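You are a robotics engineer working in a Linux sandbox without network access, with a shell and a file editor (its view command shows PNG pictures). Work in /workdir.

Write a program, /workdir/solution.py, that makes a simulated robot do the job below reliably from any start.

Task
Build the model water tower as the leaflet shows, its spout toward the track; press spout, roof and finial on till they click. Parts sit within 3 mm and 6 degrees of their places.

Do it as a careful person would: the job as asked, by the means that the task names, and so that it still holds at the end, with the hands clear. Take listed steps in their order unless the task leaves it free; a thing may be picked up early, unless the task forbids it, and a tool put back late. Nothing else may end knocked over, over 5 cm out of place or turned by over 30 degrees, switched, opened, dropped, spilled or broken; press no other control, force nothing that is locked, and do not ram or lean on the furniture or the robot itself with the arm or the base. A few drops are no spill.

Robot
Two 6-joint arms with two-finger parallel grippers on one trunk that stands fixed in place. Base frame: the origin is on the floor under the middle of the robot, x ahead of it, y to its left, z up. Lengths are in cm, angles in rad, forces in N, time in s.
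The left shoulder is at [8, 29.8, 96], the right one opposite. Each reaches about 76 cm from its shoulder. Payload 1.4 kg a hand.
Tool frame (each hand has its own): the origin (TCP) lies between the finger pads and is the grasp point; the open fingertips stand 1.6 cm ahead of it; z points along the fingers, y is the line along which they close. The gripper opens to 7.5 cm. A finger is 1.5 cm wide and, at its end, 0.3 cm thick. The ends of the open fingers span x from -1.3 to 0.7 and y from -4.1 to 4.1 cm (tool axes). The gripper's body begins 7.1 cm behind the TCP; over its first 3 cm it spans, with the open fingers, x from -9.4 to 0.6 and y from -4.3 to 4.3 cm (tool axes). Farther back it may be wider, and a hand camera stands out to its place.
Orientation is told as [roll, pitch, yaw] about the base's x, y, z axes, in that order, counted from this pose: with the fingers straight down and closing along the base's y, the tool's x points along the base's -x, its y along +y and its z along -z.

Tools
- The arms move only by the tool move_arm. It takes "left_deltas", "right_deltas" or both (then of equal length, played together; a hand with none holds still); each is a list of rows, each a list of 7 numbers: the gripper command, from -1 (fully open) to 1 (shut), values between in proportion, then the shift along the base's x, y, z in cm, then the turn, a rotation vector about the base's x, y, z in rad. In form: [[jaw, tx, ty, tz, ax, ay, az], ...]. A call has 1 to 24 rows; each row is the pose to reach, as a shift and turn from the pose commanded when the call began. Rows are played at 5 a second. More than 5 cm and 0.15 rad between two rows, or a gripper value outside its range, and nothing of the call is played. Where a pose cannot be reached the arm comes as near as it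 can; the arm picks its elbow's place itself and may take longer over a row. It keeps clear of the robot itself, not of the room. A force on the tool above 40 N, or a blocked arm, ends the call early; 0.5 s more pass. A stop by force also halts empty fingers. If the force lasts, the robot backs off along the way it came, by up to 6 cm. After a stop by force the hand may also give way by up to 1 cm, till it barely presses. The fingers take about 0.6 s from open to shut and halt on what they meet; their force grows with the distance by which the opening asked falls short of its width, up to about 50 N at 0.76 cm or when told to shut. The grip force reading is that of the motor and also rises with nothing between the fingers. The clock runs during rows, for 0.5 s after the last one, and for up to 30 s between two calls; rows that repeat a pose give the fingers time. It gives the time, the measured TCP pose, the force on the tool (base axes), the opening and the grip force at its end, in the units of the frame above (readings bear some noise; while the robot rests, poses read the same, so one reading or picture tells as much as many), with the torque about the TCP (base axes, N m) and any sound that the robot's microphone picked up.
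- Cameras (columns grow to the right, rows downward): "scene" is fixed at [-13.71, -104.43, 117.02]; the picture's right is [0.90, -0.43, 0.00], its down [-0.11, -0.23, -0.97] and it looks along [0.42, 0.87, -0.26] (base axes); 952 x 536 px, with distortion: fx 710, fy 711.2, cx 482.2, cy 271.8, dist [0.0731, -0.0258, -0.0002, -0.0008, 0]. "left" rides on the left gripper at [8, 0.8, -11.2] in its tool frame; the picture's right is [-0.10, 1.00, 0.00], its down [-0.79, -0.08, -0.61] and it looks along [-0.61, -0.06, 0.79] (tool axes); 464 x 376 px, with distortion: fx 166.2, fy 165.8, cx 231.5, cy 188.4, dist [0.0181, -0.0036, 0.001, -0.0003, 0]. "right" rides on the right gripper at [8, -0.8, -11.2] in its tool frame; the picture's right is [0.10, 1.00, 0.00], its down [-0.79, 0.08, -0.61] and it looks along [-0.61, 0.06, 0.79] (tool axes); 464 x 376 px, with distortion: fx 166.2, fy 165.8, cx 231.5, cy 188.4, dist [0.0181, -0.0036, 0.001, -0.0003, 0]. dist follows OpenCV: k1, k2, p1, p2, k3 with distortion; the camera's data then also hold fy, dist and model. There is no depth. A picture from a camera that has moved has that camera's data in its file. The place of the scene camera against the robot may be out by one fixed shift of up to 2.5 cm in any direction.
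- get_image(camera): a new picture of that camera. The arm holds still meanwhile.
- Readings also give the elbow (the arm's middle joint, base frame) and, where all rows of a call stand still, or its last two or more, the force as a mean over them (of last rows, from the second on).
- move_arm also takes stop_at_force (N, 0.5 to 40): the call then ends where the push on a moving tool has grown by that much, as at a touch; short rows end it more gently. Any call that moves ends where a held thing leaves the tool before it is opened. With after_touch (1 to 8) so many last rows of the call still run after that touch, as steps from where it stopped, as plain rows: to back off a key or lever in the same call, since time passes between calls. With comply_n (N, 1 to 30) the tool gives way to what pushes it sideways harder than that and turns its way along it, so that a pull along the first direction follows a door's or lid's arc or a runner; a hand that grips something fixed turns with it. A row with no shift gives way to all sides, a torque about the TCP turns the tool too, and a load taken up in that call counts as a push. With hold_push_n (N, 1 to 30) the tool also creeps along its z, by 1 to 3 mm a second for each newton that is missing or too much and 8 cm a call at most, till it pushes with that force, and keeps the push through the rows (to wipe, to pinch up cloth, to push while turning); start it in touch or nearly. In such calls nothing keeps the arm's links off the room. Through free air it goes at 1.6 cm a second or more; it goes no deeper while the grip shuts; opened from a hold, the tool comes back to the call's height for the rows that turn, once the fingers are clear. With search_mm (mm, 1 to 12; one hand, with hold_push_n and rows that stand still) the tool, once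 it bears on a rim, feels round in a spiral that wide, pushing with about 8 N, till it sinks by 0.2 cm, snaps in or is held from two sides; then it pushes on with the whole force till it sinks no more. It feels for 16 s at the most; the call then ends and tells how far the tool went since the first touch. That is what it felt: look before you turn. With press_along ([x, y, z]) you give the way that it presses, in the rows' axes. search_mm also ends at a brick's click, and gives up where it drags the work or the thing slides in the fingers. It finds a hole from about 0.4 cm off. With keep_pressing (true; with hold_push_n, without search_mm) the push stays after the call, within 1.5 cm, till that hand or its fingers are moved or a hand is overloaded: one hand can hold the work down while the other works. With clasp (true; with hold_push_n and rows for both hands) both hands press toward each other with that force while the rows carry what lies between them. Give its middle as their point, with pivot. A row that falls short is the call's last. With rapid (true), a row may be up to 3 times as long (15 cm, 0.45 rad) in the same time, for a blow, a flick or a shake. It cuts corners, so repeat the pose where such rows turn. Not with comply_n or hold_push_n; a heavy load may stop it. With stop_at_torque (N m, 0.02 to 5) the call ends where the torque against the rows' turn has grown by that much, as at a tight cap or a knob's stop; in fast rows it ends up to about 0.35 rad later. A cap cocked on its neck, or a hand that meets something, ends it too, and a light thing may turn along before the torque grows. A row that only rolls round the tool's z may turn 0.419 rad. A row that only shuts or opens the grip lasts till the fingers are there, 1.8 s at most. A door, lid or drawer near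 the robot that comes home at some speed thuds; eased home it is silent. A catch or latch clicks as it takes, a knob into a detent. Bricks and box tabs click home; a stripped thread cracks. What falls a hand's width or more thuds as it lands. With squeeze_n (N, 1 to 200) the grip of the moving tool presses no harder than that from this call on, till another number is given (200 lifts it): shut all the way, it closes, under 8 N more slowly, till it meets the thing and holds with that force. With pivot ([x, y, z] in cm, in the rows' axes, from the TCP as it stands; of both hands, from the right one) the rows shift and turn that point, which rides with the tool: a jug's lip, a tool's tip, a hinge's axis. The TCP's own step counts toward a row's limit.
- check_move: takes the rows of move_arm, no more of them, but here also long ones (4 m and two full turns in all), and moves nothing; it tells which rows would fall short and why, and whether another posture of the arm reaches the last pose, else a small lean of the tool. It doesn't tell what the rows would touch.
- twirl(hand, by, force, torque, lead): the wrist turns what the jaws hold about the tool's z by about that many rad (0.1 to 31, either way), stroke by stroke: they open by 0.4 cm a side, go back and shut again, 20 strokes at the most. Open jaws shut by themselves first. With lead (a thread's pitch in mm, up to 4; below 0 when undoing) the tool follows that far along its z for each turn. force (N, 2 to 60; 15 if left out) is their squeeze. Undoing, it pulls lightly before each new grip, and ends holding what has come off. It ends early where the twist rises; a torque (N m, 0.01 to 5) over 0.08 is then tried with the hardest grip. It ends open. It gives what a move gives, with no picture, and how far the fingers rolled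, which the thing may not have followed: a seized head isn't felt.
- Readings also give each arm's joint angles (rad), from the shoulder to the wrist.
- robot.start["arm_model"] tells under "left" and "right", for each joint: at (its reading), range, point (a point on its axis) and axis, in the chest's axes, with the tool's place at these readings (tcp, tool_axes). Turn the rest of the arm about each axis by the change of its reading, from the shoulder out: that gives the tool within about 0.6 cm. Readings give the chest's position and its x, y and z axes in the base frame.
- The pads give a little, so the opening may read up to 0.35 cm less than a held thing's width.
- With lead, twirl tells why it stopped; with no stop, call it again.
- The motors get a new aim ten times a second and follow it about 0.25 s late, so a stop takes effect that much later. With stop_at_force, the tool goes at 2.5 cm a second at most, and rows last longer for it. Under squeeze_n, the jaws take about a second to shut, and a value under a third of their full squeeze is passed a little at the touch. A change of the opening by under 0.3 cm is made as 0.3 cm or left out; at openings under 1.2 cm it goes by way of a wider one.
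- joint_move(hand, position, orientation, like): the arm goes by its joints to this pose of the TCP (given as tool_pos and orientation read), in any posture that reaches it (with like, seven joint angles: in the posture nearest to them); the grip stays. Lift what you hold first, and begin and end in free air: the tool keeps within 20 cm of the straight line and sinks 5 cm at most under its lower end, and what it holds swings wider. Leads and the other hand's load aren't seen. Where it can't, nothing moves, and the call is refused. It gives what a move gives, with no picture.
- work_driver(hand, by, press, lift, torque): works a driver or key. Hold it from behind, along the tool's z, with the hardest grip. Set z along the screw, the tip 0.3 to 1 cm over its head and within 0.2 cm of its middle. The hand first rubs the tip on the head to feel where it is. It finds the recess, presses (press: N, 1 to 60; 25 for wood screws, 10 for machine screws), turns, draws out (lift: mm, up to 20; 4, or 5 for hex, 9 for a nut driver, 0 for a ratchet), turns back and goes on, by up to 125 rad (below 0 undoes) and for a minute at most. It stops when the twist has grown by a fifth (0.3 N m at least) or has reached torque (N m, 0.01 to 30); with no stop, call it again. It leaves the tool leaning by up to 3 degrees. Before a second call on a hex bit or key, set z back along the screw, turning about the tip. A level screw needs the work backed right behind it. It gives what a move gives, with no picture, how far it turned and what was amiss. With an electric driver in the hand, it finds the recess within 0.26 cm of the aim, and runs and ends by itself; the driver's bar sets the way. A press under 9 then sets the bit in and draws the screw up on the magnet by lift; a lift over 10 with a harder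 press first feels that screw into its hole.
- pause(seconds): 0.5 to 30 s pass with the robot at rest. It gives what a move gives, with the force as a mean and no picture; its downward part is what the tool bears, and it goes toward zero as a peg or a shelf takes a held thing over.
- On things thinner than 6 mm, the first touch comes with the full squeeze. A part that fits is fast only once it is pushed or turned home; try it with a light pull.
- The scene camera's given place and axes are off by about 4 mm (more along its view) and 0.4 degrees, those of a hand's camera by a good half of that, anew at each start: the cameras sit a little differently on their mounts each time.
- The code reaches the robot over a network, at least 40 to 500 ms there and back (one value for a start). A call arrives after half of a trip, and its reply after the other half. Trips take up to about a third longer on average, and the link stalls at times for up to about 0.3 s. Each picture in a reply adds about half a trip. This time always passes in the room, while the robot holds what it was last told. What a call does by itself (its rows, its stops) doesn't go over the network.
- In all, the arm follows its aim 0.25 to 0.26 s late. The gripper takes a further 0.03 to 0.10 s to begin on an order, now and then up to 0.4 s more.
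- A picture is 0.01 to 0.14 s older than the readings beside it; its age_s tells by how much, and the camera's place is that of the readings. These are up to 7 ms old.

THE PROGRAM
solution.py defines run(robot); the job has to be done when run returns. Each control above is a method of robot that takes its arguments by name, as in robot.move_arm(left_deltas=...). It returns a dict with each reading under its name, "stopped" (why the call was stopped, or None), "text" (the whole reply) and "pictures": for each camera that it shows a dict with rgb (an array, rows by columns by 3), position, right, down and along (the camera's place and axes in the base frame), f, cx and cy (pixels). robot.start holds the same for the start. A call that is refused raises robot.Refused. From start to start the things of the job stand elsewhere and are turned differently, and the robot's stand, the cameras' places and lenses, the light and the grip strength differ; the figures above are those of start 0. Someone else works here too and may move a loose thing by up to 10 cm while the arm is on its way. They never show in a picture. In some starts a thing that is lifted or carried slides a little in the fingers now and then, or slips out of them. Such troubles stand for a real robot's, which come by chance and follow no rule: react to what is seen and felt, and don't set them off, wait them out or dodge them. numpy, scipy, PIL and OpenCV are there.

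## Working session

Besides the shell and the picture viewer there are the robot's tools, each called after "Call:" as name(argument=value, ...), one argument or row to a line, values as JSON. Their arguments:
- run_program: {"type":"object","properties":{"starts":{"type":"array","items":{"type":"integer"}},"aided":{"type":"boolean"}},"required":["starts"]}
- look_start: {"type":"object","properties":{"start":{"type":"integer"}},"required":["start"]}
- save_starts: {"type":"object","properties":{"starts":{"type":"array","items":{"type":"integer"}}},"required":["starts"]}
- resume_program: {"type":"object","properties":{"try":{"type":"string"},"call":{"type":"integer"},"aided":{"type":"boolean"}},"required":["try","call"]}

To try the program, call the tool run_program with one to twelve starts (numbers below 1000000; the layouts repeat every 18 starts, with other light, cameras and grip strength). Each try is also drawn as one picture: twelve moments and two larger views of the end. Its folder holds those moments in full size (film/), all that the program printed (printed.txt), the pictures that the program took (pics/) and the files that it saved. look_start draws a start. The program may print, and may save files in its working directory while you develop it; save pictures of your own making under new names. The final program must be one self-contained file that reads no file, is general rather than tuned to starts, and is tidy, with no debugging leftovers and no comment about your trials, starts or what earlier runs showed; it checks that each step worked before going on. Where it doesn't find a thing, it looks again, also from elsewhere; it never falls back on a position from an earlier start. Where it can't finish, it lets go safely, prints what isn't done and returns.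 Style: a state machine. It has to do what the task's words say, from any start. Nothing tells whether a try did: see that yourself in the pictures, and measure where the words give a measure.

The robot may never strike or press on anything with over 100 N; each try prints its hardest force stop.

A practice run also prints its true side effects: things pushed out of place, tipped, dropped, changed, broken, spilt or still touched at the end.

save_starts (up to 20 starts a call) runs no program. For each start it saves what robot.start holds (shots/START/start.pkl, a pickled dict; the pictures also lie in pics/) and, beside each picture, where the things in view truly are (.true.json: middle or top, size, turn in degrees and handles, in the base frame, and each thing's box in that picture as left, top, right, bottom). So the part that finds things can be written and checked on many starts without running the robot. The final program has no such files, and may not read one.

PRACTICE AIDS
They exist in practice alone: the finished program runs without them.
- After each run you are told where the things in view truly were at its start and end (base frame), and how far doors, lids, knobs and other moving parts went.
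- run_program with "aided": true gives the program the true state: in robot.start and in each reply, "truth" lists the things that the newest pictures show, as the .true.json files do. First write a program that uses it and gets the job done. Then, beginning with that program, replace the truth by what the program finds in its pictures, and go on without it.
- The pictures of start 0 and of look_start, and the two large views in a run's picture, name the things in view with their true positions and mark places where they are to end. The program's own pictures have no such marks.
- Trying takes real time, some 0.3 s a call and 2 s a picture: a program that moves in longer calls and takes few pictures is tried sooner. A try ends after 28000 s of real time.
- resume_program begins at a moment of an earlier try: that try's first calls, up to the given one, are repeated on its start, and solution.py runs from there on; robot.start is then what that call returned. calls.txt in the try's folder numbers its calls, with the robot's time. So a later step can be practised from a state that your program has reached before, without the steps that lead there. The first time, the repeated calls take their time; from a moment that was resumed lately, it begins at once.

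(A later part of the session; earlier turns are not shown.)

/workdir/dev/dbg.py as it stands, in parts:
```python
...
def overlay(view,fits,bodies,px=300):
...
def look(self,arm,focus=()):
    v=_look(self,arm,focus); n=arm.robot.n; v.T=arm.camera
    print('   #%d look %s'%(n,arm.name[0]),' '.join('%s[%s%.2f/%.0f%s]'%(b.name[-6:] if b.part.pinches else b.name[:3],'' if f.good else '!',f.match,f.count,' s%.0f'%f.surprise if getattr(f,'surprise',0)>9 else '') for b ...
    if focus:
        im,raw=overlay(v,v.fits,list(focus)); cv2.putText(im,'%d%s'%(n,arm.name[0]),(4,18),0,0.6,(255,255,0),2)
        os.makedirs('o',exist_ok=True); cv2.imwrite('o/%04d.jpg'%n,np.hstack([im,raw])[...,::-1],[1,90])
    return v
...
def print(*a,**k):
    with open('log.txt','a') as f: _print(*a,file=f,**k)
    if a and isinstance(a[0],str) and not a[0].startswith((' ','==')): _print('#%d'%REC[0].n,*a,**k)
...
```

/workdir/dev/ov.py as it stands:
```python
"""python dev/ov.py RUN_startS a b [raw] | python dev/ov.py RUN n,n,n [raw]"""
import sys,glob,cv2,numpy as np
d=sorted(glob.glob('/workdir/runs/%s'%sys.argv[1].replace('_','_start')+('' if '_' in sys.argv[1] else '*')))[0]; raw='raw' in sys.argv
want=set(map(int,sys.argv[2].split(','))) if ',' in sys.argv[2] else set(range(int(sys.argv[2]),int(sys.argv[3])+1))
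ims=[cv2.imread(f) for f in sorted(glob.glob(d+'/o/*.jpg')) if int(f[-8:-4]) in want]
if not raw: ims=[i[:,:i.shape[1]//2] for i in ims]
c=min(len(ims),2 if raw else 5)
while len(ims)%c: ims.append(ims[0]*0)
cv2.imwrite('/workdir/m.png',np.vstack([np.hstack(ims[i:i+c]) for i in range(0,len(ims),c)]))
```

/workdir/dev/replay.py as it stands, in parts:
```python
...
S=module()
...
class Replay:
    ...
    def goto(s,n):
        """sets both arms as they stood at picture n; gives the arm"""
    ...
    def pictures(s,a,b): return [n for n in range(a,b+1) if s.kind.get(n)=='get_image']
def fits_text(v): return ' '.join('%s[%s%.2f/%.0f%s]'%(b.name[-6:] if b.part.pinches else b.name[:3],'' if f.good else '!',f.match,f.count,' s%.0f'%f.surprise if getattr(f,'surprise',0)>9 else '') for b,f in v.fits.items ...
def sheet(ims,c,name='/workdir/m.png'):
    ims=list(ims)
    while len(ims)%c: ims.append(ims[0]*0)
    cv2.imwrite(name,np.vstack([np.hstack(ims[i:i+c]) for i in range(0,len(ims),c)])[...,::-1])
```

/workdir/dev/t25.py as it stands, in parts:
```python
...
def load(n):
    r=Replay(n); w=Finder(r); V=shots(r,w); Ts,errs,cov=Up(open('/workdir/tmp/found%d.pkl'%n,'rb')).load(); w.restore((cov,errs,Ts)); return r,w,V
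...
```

View /workdir/m.png

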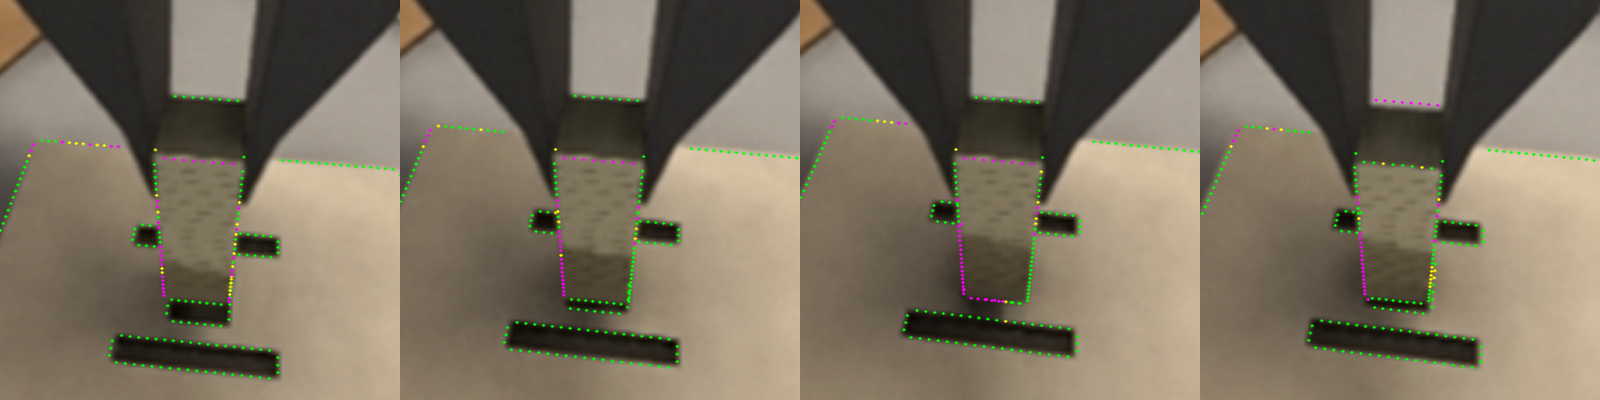

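```bash
cd /workdir; sed -n 543,604p runs/020_start7/log.txt | cut -c1-200; sed -n 665,756p runs/020_start7/log.txt | cut -c1-150 | grep -v "push"; python dev/ov.py 020_7 622,624,652,654,684,776,797,829 raw
```

```text
      truth [35.4  0.8 81. ] (-65.0, 0) est [35.398  1.233 81.021] -66 0
== 612 INSPECT spout  cpu 143
   #614 look l tan[0.91/47] foo[0.83/209]
   #618 look l foo[0.75/92] tan[0.72/167]
      believed 66 spout [36.099 16.012 73.111] [-0.944  0.329 -0.005] 0.69/66 0.60/69
      found 67 spout [36.084 15.98  73.085] [-0.946  0.325 -0.004] 0.65/68 0.69/60
      found 66 spout [36.099 16.012 73.111] [-0.944  0.329 -0.005] 0.69/66 0.60/69
      rest spout [-0.    -0.001  0.051 -0.027  0.014 -0.   ] 3.312942269189515
== 618 PLAN spout  cpu 146
      truth [36.  15.6 73.2] (-115.0, 90) est [36.083 16.008 73.151] -121 90
   plan [('left', array([35.6, 17.8, 74.4]), array([ 0.01,  0.02, -1.  ]), np.float64(1.15), np.float64(2.8499999999999996)), ('left', array([36.2, 19.5, 74.4]), array([ 0.,  0., -1.]), np.float64(1.1
== 618 TAKE spout  cpu 158
   #620 look l tan[0.79/101] foo[0.79/247] spout[0.64/68]
   #622 look l tan[0.78/93] foo[0.82/203] spout[0.54/68]
   #624 look l tan[0.75/81] foo[0.85/187] spout[!0.25/68]
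take: the spout is not where it was
== 624 RECOVER spout  cpu 158
== 626 SURVEY spout  cpu 158
      believed 81 spout [36.036 16.036 73.149] [-0.944  0.33   0.004] 0.62/44 0.67/61 0.66/66 0.61/50
      found 81 spout [36.036 16.036 73.149] [-0.944  0.33   0.004] 0.62/44 0.67/61 0.66/66 0.61/50
      found 39 spout [36.284 17.655 74.739] [-0.953  0.248 -0.175] 0.62/36 0.46/70 0.53/48
== 643 CHOOSE spout  cpu 164
      truth [36.  15.7 73.2] (-120.0, 90) est [36.041 16.037 73.147] -100 90
== 643 INSPECT spout  cpu 164
   #645 look l tan[0.90/45] foo[0.78/153]
   #648 look l foo[0.85/100] tan[0.67/153]
      believed 74 spout [36.046 16.035 73.144] [-0.944  0.329  0.005] 0.72/70 0.66/64
      found 75 spout [36.113 16.074 73.154] [-0.943  0.332  0.012] 0.72/69 0.69/61
      found 74 spout [36.046 16.035 73.144] [-0.944  0.329  0.005] 0.72/70 0.66/64
      rest spout [-0.    -0.     0.018 -0.021  0.002  0.   ] 1.8365719982017479
== 648 PLAN spout  cpu 166
      truth [36.  15.7 73.2] (-120.0, 90) est [36.043 16.035 73.151] -97 90
   plan [('left', array([35.6, 17.8, 74.6]), array([ 0.  ,  0.02, -1.  ]), np.float64(1.15), np.float64(2.8499999999999996)), ('left', array([36.2, 19.5, 74.6]), array([ 0.,  0., -1.]), np.float64(1.1
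== 648 TAKE spout  cpu 180
   #650 look l tan[0.78/105] foo[0.80/250] spout[0.61/57]
   #652 look l tan[0.75/98] foo[0.83/203] spout[0.61/55]
   #654 look l tan[0.72/84] foo[0.86/191] spout[!0.21/68]
take: the spout is not where it was
== 654 RECOVER spout  cpu 181
== 656 SURVEY spout  cpu 181
      believed 47 spout [36.066 16.094 73.151] [-0.944  0.331  0.005] 0.72/42 0.66/37 0.62/38 0.00/0!
      found 51 spout [36.164 16.261 73.22 ] [-0.949  0.314  0.03 ] 0.75/42 0.68/37 0.67/38
      found 47 spout [36.066 16.094 73.151] [-0.944  0.331  0.005] 0.72/42 0.66/37 0.62/38 0.00/0!
== 674 CHOOSE spout  cpu 187
      truth [36.  15.9 73.2] (-131.0, 90) est [36.067 16.096 73.151] -92 90
== 674 INSPECT spout  cpu 187
   #676 look l tan[0.90/45] foo[0.77/151]
   #679 look l foo[0.86/103] tan[0.69/150]
      believed 75 spout [36.069 16.098 73.151] [-0.944  0.331  0.005] 0.74/71 0.65/64
      found 76 spout [36.164 16.235 73.175] [-0.941  0.337  0.013] 0.74/71 0.65/63
      found 75 spout [36.069 16.098 73.151] [-0.944  0.331  0.005] 0.74/71 0.65/64
      rest spout [ 0.    -0.     0.01  -0.016 -0.     0.   ] 1.062335030040611
== 679 PLAN spout  cpu 189
      truth [36.  15.9 73.2] (-131.0, 90) est [36.068 16.098 73.153] -91 90
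   plan [('left', array([35.6, 17.9, 74.6]), array([ 0.  ,  0.01, -1.  ]), np.float64(1.15), np.float64(2.8499999999999996)), ('left', array([36.2, 19.5, 74.6]), array([ 0.,  0., -1.]), np.float64(1.1
== 679 TAKE spout  cpu 203
   #681 look l tan[0.78/101] foo[0.69/245] spout[0.60/57 s22]
   #683 look l tan[0.80/90] foo[0.82/203] spout[0.49/57 s14]
   #685 look l tan[0.75/82] foo[0.83/190] spout[!0.35/66 s10]
  grasp error [ 0.004 -0.068 -0.039  0.002 -0.003  0.004]
  shut 1.04 1.15 [-0.2 -0.2  0.8]
   #689 look l tan[0.78/98] foo[0.80/252] spout[0.70/26]
== 755 CHOOSE spout  cpu 209
      truth [31.  -1.  82.7] (-69.0, 6) est [31.001 -0.546 82.649] -70 4
== 755 PRESS spout  cpu 209
   plan [('left', array([35.8,  1.6, 84.6]), array([-0.29, -0.37, -0.88]), np.float64(6.783614129124338), 7.5)]
   #757 look l foo[0.70/284] spout[0.64/48]
   #759 look l foo[0.77/234] spout[0.65/53]
   #761 look l foo[0.75/239] spout[0.67/52]
  grasp error [ 0.077  0.036  0.083 -0.007 -0.005  0.001]
   #771 TEXT left joints allow a turn about the tool's z of: [1.571, -2.618]
   #771 TEXT stopped in row 3 (left hand): the force on the tool passed its limit at 42 N (the readings are from after the stop); the commanded pose i
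press: the left arm was stopped: stopped in row 3 (left hand): the force on the tool passed its limit at 42 N (the readings are from after the stop); 
== 771 RECOVER spout  cpu 209
   #772 TRUE MOVE spout [30.5 -1.2 82.7] [31.  -1.1 82.8] -67.0 0
   #773 TRUE MOVE platform [35.2  0.8 81. ] [36.   1.1 81.1] -66.0 0
   #773 TRUE MOVE spout [31.  -1.1 82.8] [31.7 -0.8 82.8] -67.0 0
== 773 CHOOSE spout  cpu 209
      truth [31.7 -0.8 82.8] (-67.0, 0) est [30.999 -0.578 82.666] -69 4
== 773 PRESS spout  cpu 209
   plan [('left', array([35.5,  2.2, 84.4]), array([-0.09, -0.71, -0.7 ]), np.float64(6.783614129124338), 7.5)]
   #776 look l foo[0.75/209] spout[!0.18/55]
press: the spout is not where it was
== 776 RECOVER spout  cpu 209
== 776 SURVEY spout  cpu 209
      believed 32 bent [37.983  2.435 77.   ] [0.005 0.001 1.   ] 0.36/26! 0.40/32! 0.58/58 0.48/44
      believed 57 spout [31.001 -0.558 82.684] [-0.052  0.04   0.998] 0.54/45 0.53/38 0.77/65! 0.74/48
== 794 CHOOSE spout  cpu 213
      truth [31.7 -0.8 82.8] (-67.0, 0) est [31.002 -0.555 82.684] -69 4
== 794 PRESS spout  cpu 213
   plan [('left', array([35.5,  2.2, 84.4]), array([-0.09, -0.71, -0.7 ]), np.float64(6.783614129124338), 7.5)]
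   #797 look l foo[0.77/170] spout[!0.19/55]
press: the spout is not where it was
== 797 RECOVER spout  cpu 213
== 797 SURVEY spout  cpu 213
      believed 28 bent [37.979  2.436 76.999] [0.008 0.001 1.   ] 0.25/22! 0.63/55 0.48/30
      believed 8 spout [31.005 -0.547 82.696] [-0.046  0.04   0.998] 0.28/71! 0.46/49 0.27/16! 0.61/33
      found 15 spout [24.887  1.031 72.869] [-0.503  0.534  0.68 ] 0.51/37 0.30/31! 0.72/28
      found 13 spout [26.69  -2.617 72.649] [-0.483  0.541  0.688] 0.44/33 0.59/42 0.27/31!
== 814 CHOOSE spout  cpu 224
      truth [31.7 -0.8 82.8] (-67.0, 0) est [24.441  2.427 72.573] -157 26
== 814 INSPECT spout  cpu 224
   #817 look l foo[0.70/185] tan[0.77/72]
   #820 look l foo[0.71/191 s10] tre[0.78/172]
      believed -9 spout [24.441  2.428 72.574] [-0.354  0.269  0.896] 0.24/42! 0.27/36!
      found 19 spout [26.251 -2.571 73.117] [ 0.034 -0.802  0.597] 0.54/35 0.45/40
      found 6 spout [24.176  1.953 72.633] [ 0.055 -0.788  0.614] 0.37/45! 0.46/38
      rest spout [-0.048 -0.054 -0.558 -0.267  0.234 -0.   ] 243.5844072970556
== 820 PLAN spout  cpu 227
      truth [31.7 -0.8 82.8] (-67.0, 0) est [26.251 -2.571 73.117] 16 53
   plan [('right', array([25.6, -3. , 75.7]), array([ 0.09,  0.6 , -0.8 ]), np.float64(1.15), np.float64(2.8499999999999996)), ('right', array([ 31.5,
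== 820 TAKE spout  cpu 228
   #823 look r foo[0.60/236] tre[0.86/48] spout[!0.38/48]
   #825 look r foo[0.62/225] tre[0.88/59] spout[!0.37/49 s12]
   #827 look r foo[0.64/221] tre[0.70/55] spout[0.47/62 s15]
  grasp error [0.168 0.053 0.103 0.045 0.01  0.055]
   #829 look r foo[0.64/205] tre[0.71/53] spout[!0.23/64]
take: the spout is not where it was
== 829 RECOVER spout  cpu 229
== 831 SURVEY spout  cpu 229
      believed -16 spout [26.366 -2.411 73.211] [ 0.082 -0.824  0.561] 0.18/35! 0.14/32!
      NOT found 8 spout [28.852 -6.93  73.63 ] [-0.36  -0.059  0.931] 0.47/24 0.22/19! 0.50/42
      NOT found 7 spout [27.63  -4.908 72.524] [-0.505  0.366  0.782] 0.40/34! 0.31/28! 0.65/34
== 849 CHOOSE spout  cpu 240
choose: the spout is not where it was
== 849 RECOVER spout  cpu 240
== 849 SURVEY spout  cpu 240
      NOT found 10 spout [25.008  0.385 73.978] [ 0.411 -0.911  0.021] 0.46/23 0.15/17! 0.59/35
      NOT found 9 spout [46.568 15.119 74.098] [-0.537  0.842  0.047] 0.48/18 0.45/29 0.42/20
== 867 CHOOSE spout  cpu 250
choose: the spout is not where it was
== 867 RECOVER spout  cpu 250
== 867 SURVEY spout  cpu 250
      found 22 spout [28.622 -7.106 72.227] [-0.472  0.529  0.705] 0.47/38 0.58/36 0.47/26
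      found 9 spout [27.574 -4.823 72.601] [-0.526  0.504  0.685] 0.31/29! 0.41/27! 0.63/38
== 885 CHOOSE spout  cpu 257
      truth [31.7 -0.8 82.8] (-67.0, 0) est [28.629 -7.1   72.22 ] -152 45
== 885 INSPECT spout  cpu 257
   #887 look r tre[0.71/119] foo[0.67/226]
   #890 look r foo[0.63/243] tre[0.73/156]
      believed -8 spout [28.655 -7.111 72.213] [-0.473  0.529  0.705] 0.24/45! 0.24/43!
      NOT found -6 spout [25.943 -2.767 72.867] [-0.488  0.406  0.773] 0.26/54! 0.39/42!
      NOT found -7 spout [28.135 -7.108 72.463] [-0.256  0.58   0.773] 0.28/46! 0.25/51!
inspect: the spout is not where it was
== 890 FINISH spout  cpu 259
not done: spout, tank, roof, finial, ladder
```

View /workdir/m.png

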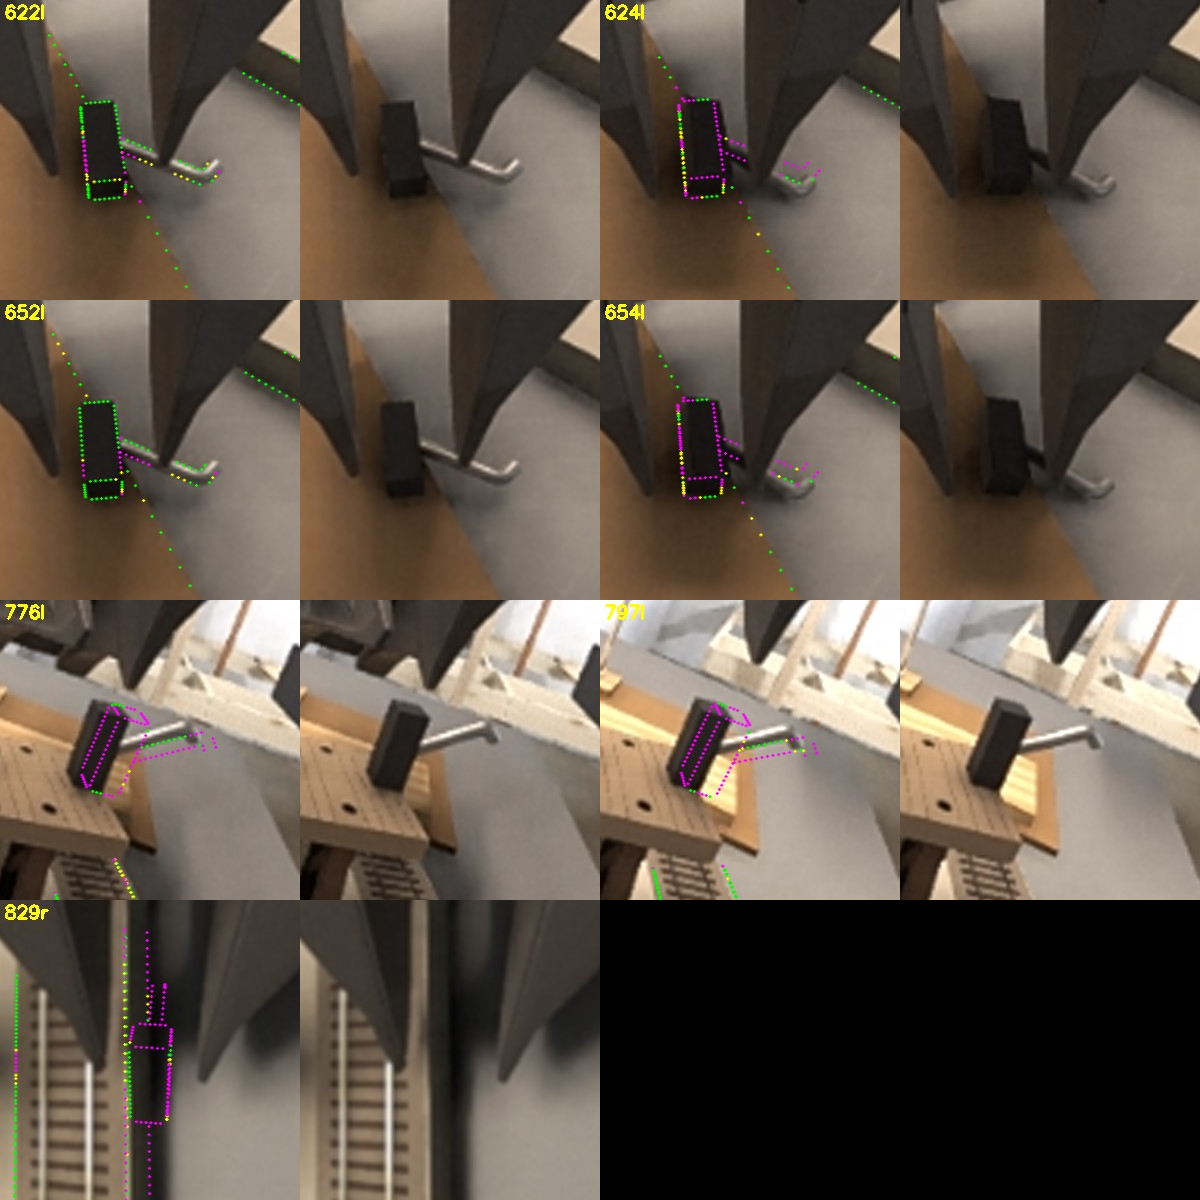

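```bash
cd /workdir; rm -rf src_bak3; cp -r src src_bak3; cat dev/t29.py | head -50; ls tmp | head -80 | tr '\n' ' '; ls runs | tr '\n' ' '; ls shots | tr '\n' ' '
```

```text
from replay import *
def found(n,cls=Hands):
    r=Replay(n); w=cls(r); Ts,errs,cov=pickle.load(open('/workdir/tmp/found%d.pkl'%n,'rb')); w.restore((cov,errs,Ts)); w.wall=w.bodies[2].T[1,3]+31
    return w
if __name__=='__main__':
  for n in map(int,[a for a in sys.argv[1:] if a!='q']):
    w=found(n); out=[]; used=[]
    for st in leaflet_steps():
        b=next(b for b in w.bodies if b.part is st.part and b not in used); t=time.process_time(); used.append(b)
        S=st.seat(w); p=Plan(w,b,S,S[:3,:3]@st.entry); h=p.best()
        out.append('%s:%s %.1f'%(b.name[-6:-2],'NONE' if h is None else ''.join(x.arm.name[0] for x in h[::2]),p.cost)+(' %.0fs'%(time.process_time()-t) if time.process_time()-t>5 else '')+('' if h is None else ' L%.0f'%np.degrees(angle(h[-1].tool[:3,2],-Z))))
        w.put(b,S,spread(.1,.01)); b.base=w.bodies[0]
    print(n,' | '.join(out),flush=True)
a.txt b.txt found0.pkl found1.pkl found10.pkl found11.pkl found12.pkl found13.pkl found14.pkl found15.pkl found16.pkl found17.pkl found2.pkl found3.pkl found4.pkl found5.pkl found6.pkl found7.pkl found8.pkl found9.pkl ref0.pkl ref1.pkl ref10.pkl ref11.pkl ref12.pkl ref13.pkl ref14.pkl ref15.pkl ref16.pkl ref17.pkl ref2.pkl ref3.pkl ref4.pkl ref5.pkl ref6.pkl ref7.pkl ref8.pkl ref9.pkl 002_start4 003_start4 005_start4 006_start4 007_start4 008_start4 009_start4 010_start4 011_start4 012_start4 013_start4 014_start4 015_start4 016_start4 017_start0 017_start1 017_start2 017_start3 017_start4 017_start5 017_start6 017_start7 017_start8 018_start10 018_start11 018_start12 018_start13 018_start14 018_start15 018_start16 018_start17 018_start9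 019_start0 019_start2 020_start0 020_start13 020_start2 020_start7 021_start13 0 1 10 11 12 13 14 15 16 17 18 19 2 22 3 34 36 4 5 6 7 8 9 
```

```bash
cd /workdir; cat dev/mock.py | head -70; python - <<'EOF'
import json
for t in json.load(open('/workdir/shots/7/pics/000_scene.true.json')) if True else []:
    print(t)
EOF
```

```text
"""kinematic stand-in for planning tests"""
import sys,pickle,json,time; sys.path.insert(0,'/workdir/src')
from g_grasp import *
np.set_printoptions(precision=2,suppress=True,linewidth=200)
TRUE={'water tower footing':'footing','trestle parts rack':'trestle rack','tank parts rack':'tank rack','frost casing':'frost casing','trestle bent':'bent','tank platform':'platform','water tank':'tank','tank roof':'roof','roof finial':'finial','water spout':'spout','tower ladder':'ladder','water tower leaflet':'leaflet'}
class Mock:
    def __init__(s,n): s.start=pickle.load(open(f'/workdir/shots/{n}/start.pkl','rb'))
def truths(n):
    th={}
    for c in ['scene','left','right']:
        for t in json.load(open(f'/workdir/shots/{n}/pics/000_{c}.true.json'))['things']: th[(t['name'],tuple(t['centre']))]=t
    return list(th.values())
def fill(w,things,rng):
    for t in things:
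        b=next(b for b in w.bodies if b.name==TRUE[t['name']] and b.T is None)
        R=rot(Z*np.radians(t['yaw']))
        if t['tilt']>45:
            if b.part is SPOUT: R=rot(Z*rng.uniform(0,7))@rot(Y*np.pi/2*rng.choice([-1,1]))
            else: R=rot(Z*rng.uniform(0,7))@rot(X*np.pi/2)
        c=np.array(t['centre'])
        if b.part is LEAFLET: c=c+R@[0,-1,0]
        if 0<t['tilt']<45:
            best=None
            for a in np.arange(0,6.28,.3):
                T=pose(rot(np.radians(t['tilt'])*np.array([np.cos(a),np.sin(a),0]))@R); T[:3,3]=c-T[:3,:3]@b.shape.centre
                rack=[x for x in things if x['name']=='tank parts rack'][0]; TR=at(*rack['centre'][:2],72,np.radians(rack['yaw']))
                p=apply(T,b.part.skin); d=np.minimum(TANK_RACK.shape.distance(TR,p),p[:,2]-72).min()
                if best is None or d>best[0]: best=(d,T)
            R=best[1][:3,:3]
        w.put(b,pose(R,c-R@b.shape.centre),spread(.1,.01))
    if w.bodies[3].T is None:
        f=w.bodies[0].centre; w.put(w.bodies[3],at(max(f[0]+12,62),f[1],72,-np.pi/2),spread(.1,.01))
    w.wall=w.bodies[2].T[1,3]+31
def why(room,q,width,load=None):
    arm=room.arm; joints,axes,T=arm.chain(q); links=link_spheres(joints,axes,T,arm.kin.wrist_in_tool)
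    hand=apply(T,HAND_POINTS+np.outer(HAND_SIDES*width/2,Y)); pts=np.vstack([hand,links[3:]]); rad=np.r_[HAND_RADII,LINK_RADII[3:]]
    r=[('table',(pts[:,2]-rad).min()-72),('wall',room.wall-(pts[:,1]+rad).max()),('self',(cdist(hand[::3],links[:10])-LINK_RADII[:10]).min()+1)]
    for i,(s,P) in enumerate(room.things):
        d=s.distance(P,pts)-rad; r.append(('%d%s@%s'%(i,np.round(s.high-s.low,1),np.round(apply(inv(T),pts[d.argmin()]),1)),d.min()))
    return [(n,round(float(d),2)) for n,d in sorted(r,key=lambda x:x[1])[:2]]
time_s
things
```

```bash
cd /workdir; grep -h "ladder" runs/020_start{0,13,2}/log.txt | cut -c1-150 | head -70; grep -h -E "believed|found" runs/020_start*/log.txt | grep -E "finial|roof|tank|casing" | cut -c1-130 | head -50
```

```text
      believed 137 ladder [ 52.504 -18.562  79.146] [ 0.008 -0.003  1.   ] 0.55/149 0.59/122 0.61/120 0.45/129
== 557 INSPECT ladder  cpu 161
      believed 72 ladder [ 52.546 -18.473  79.179] [0.004 0.004 1.   ] 0.40/196! 0.60/190
== 562 PLAN ladder  cpu 162
== 562 TAKE ladder  cpu 169
   #568 look l tre[0.82/119] ladder[!0.39/161]
   #570 look l tre[0.81/113] ladder[0.44/165 s14]
   #572 look l tre[0.77/102] ladder[0.49/164 s11]
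   #574 look l tre[0.77/110] ladder[0.45/179]
   #576 look l tre[0.78/99] ladder[0.47/166]
   #580 look l tre[0.87/55] ladder[!0.41/160]
== 580 PLAN ladder  cpu 170
== 580 FIT ladder  cpu 170
   #585 look r tre[0.65/29] foo[0.77/199] ladder[0.61/145]
   #586 look l foo[0.63/160 s15] ladder[0.46/129 s20]
   #588 look r tre[0.61/28] foo[0.77/196] ladder[0.59/80]
   #589 look l foo[0.67/159] ladder[0.44/128]
   #591 look r tre[0.55/28] foo[0.77/195] ladder[0.60/81]
   #592 look l foo[0.66/162 s13] ladder[0.45/129]
   #594 look r tre[0.62/28] foo[0.76/193] ladder[0.60/83]
   #595 look l foo[0.65/164 s16] ladder[0.48/129]
   #597 look r tre[0.65/28] foo[0.75/194] ladder[0.58/86]
   #598 look l foo[0.61/160 s20] ladder[0.50/128]
   #600 look r tre[0.62/28] foo[0.76/193] ladder[0.62/86]
   #601 look l foo[0.64/163 s17] ladder[0.47/128]
== 607 CHECK ladder  cpu 172
   #608 look r tre[0.65/28] foo[0.76/191] ladder[0.83/108 s21]
   #609 look l foo[0.67/184] ladder[0.58/192 s20]
== 609 CHOOSE ladder  cpu 172
== 609 FINISH ladder  cpu 172
      believed 35 ladder [ 48.011 -23.72   79.175] [-0.002  0.002  1.   ] 0.47/141 0.42/181! 0.43/149 0.34/91!
      NOT found 58 ladder [22.049 -1.136 73.071] [ 0.018 -0.994  0.104] 0.50/185 0.51/191 0.34/143!
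      NOT found 35 ladder [ 48.011 -23.72   79.175] [-0.002  0.002  1.   ] 0.47/141 0.42/181! 0.43/149 0.34/91!
      believed -5 ladder [ 48.004 -23.801  79.225] [-0.002  0.002  1.   ] 0.38/106! 0.42/131 0.36/88! 0.35/133!
      NOT found 135 ladder [22.168 -9.191 72.964] [0.006 0.998 0.058] 0.64/183 0.57/145 0.57/156
      NOT found 58 ladder [21.988 -4.175 72.96 ] [0.013 0.998 0.064] 0.34/78! 0.57/179 0.44/143
      believed 42 ladder [ 48.061 -23.711  79.181] [ 0.004 -0.     1.   ] 0.46/153 0.39/106! 0.42/35! 0.58/74
== 576 INSPECT ladder  cpu 199
      believed 144 ladder [ 48.127 -23.629  79.225] [ 0.005 -0.     1.   ] 0.44/200 0.73/227
== 585 PLAN ladder  cpu 200
== 585 TAKE ladder  cpu 207
   #590 look l tre[0.86/119] ladder[0.46/207]
   #592 look l tre[0.84/111] ladder[0.46/164]
   #594 look l tre[0.82/92] ladder[0.50/210]
   #596 look l tre[0.81/92] ladder[0.50/201]
   #598 look l tre[0.82/103] ladder[0.52/209]
   #602 look l tre[0.92/59] ladder[0.49/156]
== 602 PLAN ladder  cpu 207
== 602 FIT ladder  cpu 207
   #607 look r foo[0.65/215] ladder[0.59/75]
   #608 look l foo[0.74/159] ladder[0.49/156]
   #610 look r foo[0.66/218] ladder[0.46/143]
   #611 look l foo[0.67/166] ladder[0.44/154]
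   #613 look r foo[0.66/216] ladder[0.48/162]
   #614 look l foo[0.67/165] ladder[0.45/156]
   #616 look r foo[0.66/216] ladder[0.45/145]
   #617 look l foo[0.70/159] ladder[0.46/157]
== 623 CHECK ladder  cpu 209
   #624 look r foo[0.67/215] ladder[0.45/136]
   #625 look l foo[0.72/188] ladder[0.68/196]
== 625 CHOOSE ladder  cpu 209
== 625 FINISH ladder  cpu 209
      believed 30 ladder [ 47.688 -38.494  79.172] [-0.001  0.003  1.   ] 0.49/144 0.42/41! 0.35/159! 0.45/74
      NOT found 42 ladder [ 21.602 -10.199  72.759] [ 0.001 -0.999  0.034] 0.46/182 0.56/147 0.22/109!
      NOT found 30 ladder [ 47.688 -38.494  79.172] [-0.001  0.003  1.   ] 0.49/144 0.42/41! 0.35/159! 0.45/74
      believed 0 ladder [ 47.692 -38.511  79.211] [-0.006  0.001  1.   ] 0.42/113 0.40/144! 0.33/105! 0.00/0!
      NOT found 52 ladder [40.576 -0.21  73.173] [ 0.974 -0.228 -0.005] 0.41/136! 0.71/179 0.35/80!
      NOT found 28 ladder [21.536 -1.534 72.876] [ 0.022 -0.998  0.066] 0.59/136 0.42/205!
      believed 2 ladder [ 47.618 -38.602  79.219] [-0.004 -0.005  1.   ] 0.44/132 0.29/64! 0.38/131! 0.41/75!
      found 30 ladder [65.232 19.41  78.638] [0.053 0.131 0.99 ] 0.49/37 0.36/21! 0.84/126!
      found 123 tank [51.035 43.415 75.005] [0.013 0.002 1.   ] 0.70/112 0.62/38 0.82/29
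      found 98 tank [50.994 43.391 74.903] [-0.008  0.002 -1.   ] 0.65/60 0.66/28 0.89/41
      found 90 roof [37.768 26.199 74.205] [ 0.001 -0.006  1.   ] 0.53/54 0.61/70 0.75/46
      found 77 roof [37.721 26.171 72.999] [-0.059  0.047 -0.997] 0.49/68 0.46/88 0.70/43
      found 116 frost casing [ 36.293 -27.075  72.948] [0.256 0.967 0.02 ] 0.66/57 0.74/90 0.60/41
      found 115 frost casing [ 36.238 -27.06   72.969] [-0.258 -0.966 -0.016] 0.66/57 0.74/90 0.60/41
      found 18 finial [51.333 37.097 73.227] [-0.447 -0.893  0.06 ] 0.57/19 0.51/14 0.64/18
      found 14 finial [51.492 37.479 73.38 ] [ 0.708  0.706 -0.027] 0.48/18 0.44/13 0.60/18
      believed 175 frost casing [ 36.312 -27.14   72.929] [ 0.266  0.964 -0.003] 0.76/96 0.63/95
      found 186 frost casing [ 36.384 -27.204  72.943] [ 0.269  0.963 -0.009] 0.76/96 0.63/95
      found 184 frost casing [ 36.385 -27.196  72.942] [-0.269 -0.963  0.009] 0.76/96 0.63/95
      believed 370 tank [50.994 43.456 75.15 ] [ 0.007 -0.002  1.   ] 0.73/166 0.76/164
      found 373 tank [50.996 43.427 75.179] [ 0.005 -0.003  1.   ] 0.72/166 0.76/163
      found 370 tank [50.994 43.456 75.15 ] [ 0.007 -0.002  1.   ] 0.73/166 0.76/164
      believed 144 roof [37.671 26.259 74.355] [ 0.009 -0.005  1.   ] 0.65/90 0.59/88
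      found 144 roof [37.671 26.259 74.355] [ 0.009 -0.005  1.   ] 0.65/90 0.59/88
      found 137 roof [37.778 26.212 74.299] [ 0.006 -0.002  1.   ] 0.59/89 0.63/91
      believed 38 finial [51.218 37.188 73.323] [-0.447 -0.894  0.013] 0.59/35 0.79/30
      found 38 finial [51.218 37.188 73.323] [-0.447 -0.894  0.013] 0.59/35 0.79/30
      found 38 finial [51.218 37.14  73.31 ] [-0.455 -0.89   0.038] 0.59/35 0.80/29
      found 148 tank [55.568 38.784 74.698] [0.153 0.024 0.988] 0.69/84 0.91/18 0.76/92
      found 125 tank [55.586 38.791 74.613] [-0.134 -0.006 -0.991] 0.80/50 0.93/18 0.80/60
      found 73 roof [55.475 25.671 74.119] [0.211 0.025 0.977] 0.56/57 0.55/77 0.55/38
      found 50 roof [54.837 25.572 72.917] [-0.285 -0.034 -0.958] 0.47/57 0.43/80 0.43/39
      found 76 frost casing [ 35.295 -19.934  76.019] [-0.005 -0.003  1.   ] 0.66/68 0.63/49 0.60/52
      found 72 frost casing [ 35.132 -19.811  76.135] [-0.003  0.014 -1.   ] 0.64/63 0.62/49 0.60/52
      found 15 finial [33.801 40.268 73.488] [-0.21  -0.312  0.927] 0.82/17 0.56/17 0.41/15!
      found 10 finial [34.197 41.109 72.528] [ 0.36   0.716 -0.598] 0.48/17 0.51/17 0.43/13
      believed 99 frost casing [ 35.284 -19.931  76.03 ] [-0.001 -0.001  1.   ] 0.56/95 0.68/80
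      found 102 frost casing [ 35.269 -19.893  76.044] [ 0.     0.004 -1.   ] 0.57/94 0.68/80
      found 99 frost casing [ 35.284 -19.931  76.03 ] [-0.001 -0.001  1.   ] 0.56/95 0.68/80
      believed 408 tank [55.528 38.754 74.89 ] [0.141 0.015 0.99 ] 0.72/164 0.67/166
      found 408 tank [55.528 38.754 74.89 ] [0.141 0.015 0.99 ] 0.72/164 0.67/166
      found 400 tank [55.62  38.867 74.948] [0.126 0.008 0.992] 0.65/151 0.73/164
      believed 68 roof [54.814 25.648 74.258] [0.039 0.042 0.998] 0.29/87! 0.38/96!
      found 182 roof [55.511 25.716 74.12 ] [0.211 0.021 0.977] 0.63/83 0.65/91
      found 124 roof [55.254 25.823 72.851] [-0.226  0.037 -0.974] 0.42/103 0.36/95!
      believed -3 finial [33.737 40.125 73.555] [-0.221 -0.555  0.802] 0.22/36! 0.23/30!
      found 31 finial [33.848 40.523 73.255] [ 0.013 -0.022  1.   ] 0.60/32 0.59/30
      found 14 finial [34.223 40.057 72.743] [ 0.604 -0.771  0.202] 0.47/32 0.35/27!
      found 211 tank [53.086 18.208 75.153] [0.01  0.001 1.   ] 0.75/118 0.70/101 0.75/80
      found 126 tank [53.068 18.22  75.054] [-0.014  0.006 -1.   ] 0.67/50 0.70/45 0.74/52
      found 98 roof [39.891  5.901 72.949] [ 0.059  0.193 -0.979] 0.58/95 0.52/64 0.49/77
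      found 96 roof [39.883  5.863 72.969] [ 0.065  0.188 -0.98 ] 0.60/88 0.51/63 0.49/79
      found 42 frost casing [ 37.866 -33.931  76.134] [0.002 0.002 1.   ] 0.63/44 0.63/39 0.00/0!
      found 13 frost casing [ 48.364 -39.001  76.885] [-0.063  0.066 -0.996] 0.47/78 0.45/18 0.35/35!
      found 19 finial [54.5   24.795 72.776] [-0.613 -0.79   0.006] 0.58/18 0.61/21 0.53/13
      found 11 finial [54.628 25.336 73.338] [-0.37  -0.064  0.927] 0.47/13 0.48/17 0.50/10
      believed 112 frost casing [ 37.9   -33.937  76.034] [0.    0.002 1.   ] 0.55/94 0.64/101
      found 112 frost casing [ 37.9   -33.937  76.034] [0.    0.002 1.   ] 0.55/94 0.64/101
```

```bash
cd /workdir/dev; export OMP_NUM_THREADS=1; cat > t41.py <<'EOF'
from replay import *
r=Replay('020_0',557); w=r.w; b=w.bodies[-1]; ims=[]
for n in r.pictures(558,572):
    arm=r.goto(n); v=w.look(arm,[b]); print(n,fits_text(v))
    a,raw=S.overlay(v,v.fits,[b],600); ims+= [a,raw]
sheet(ims[:6],2)
EOF
python t41.py
```

```text
559 tre[0.80/205] foo[0.72/101] ladder[0.61/195]
562 tre[0.70/105] ladder[!0.40/198]
568 tre[0.82/119] ladder[!0.40/162]
570 tre[0.81/113] ladder[0.43/164 s13]
572 tre[0.77/103] ladder[0.50/163 s12]
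```

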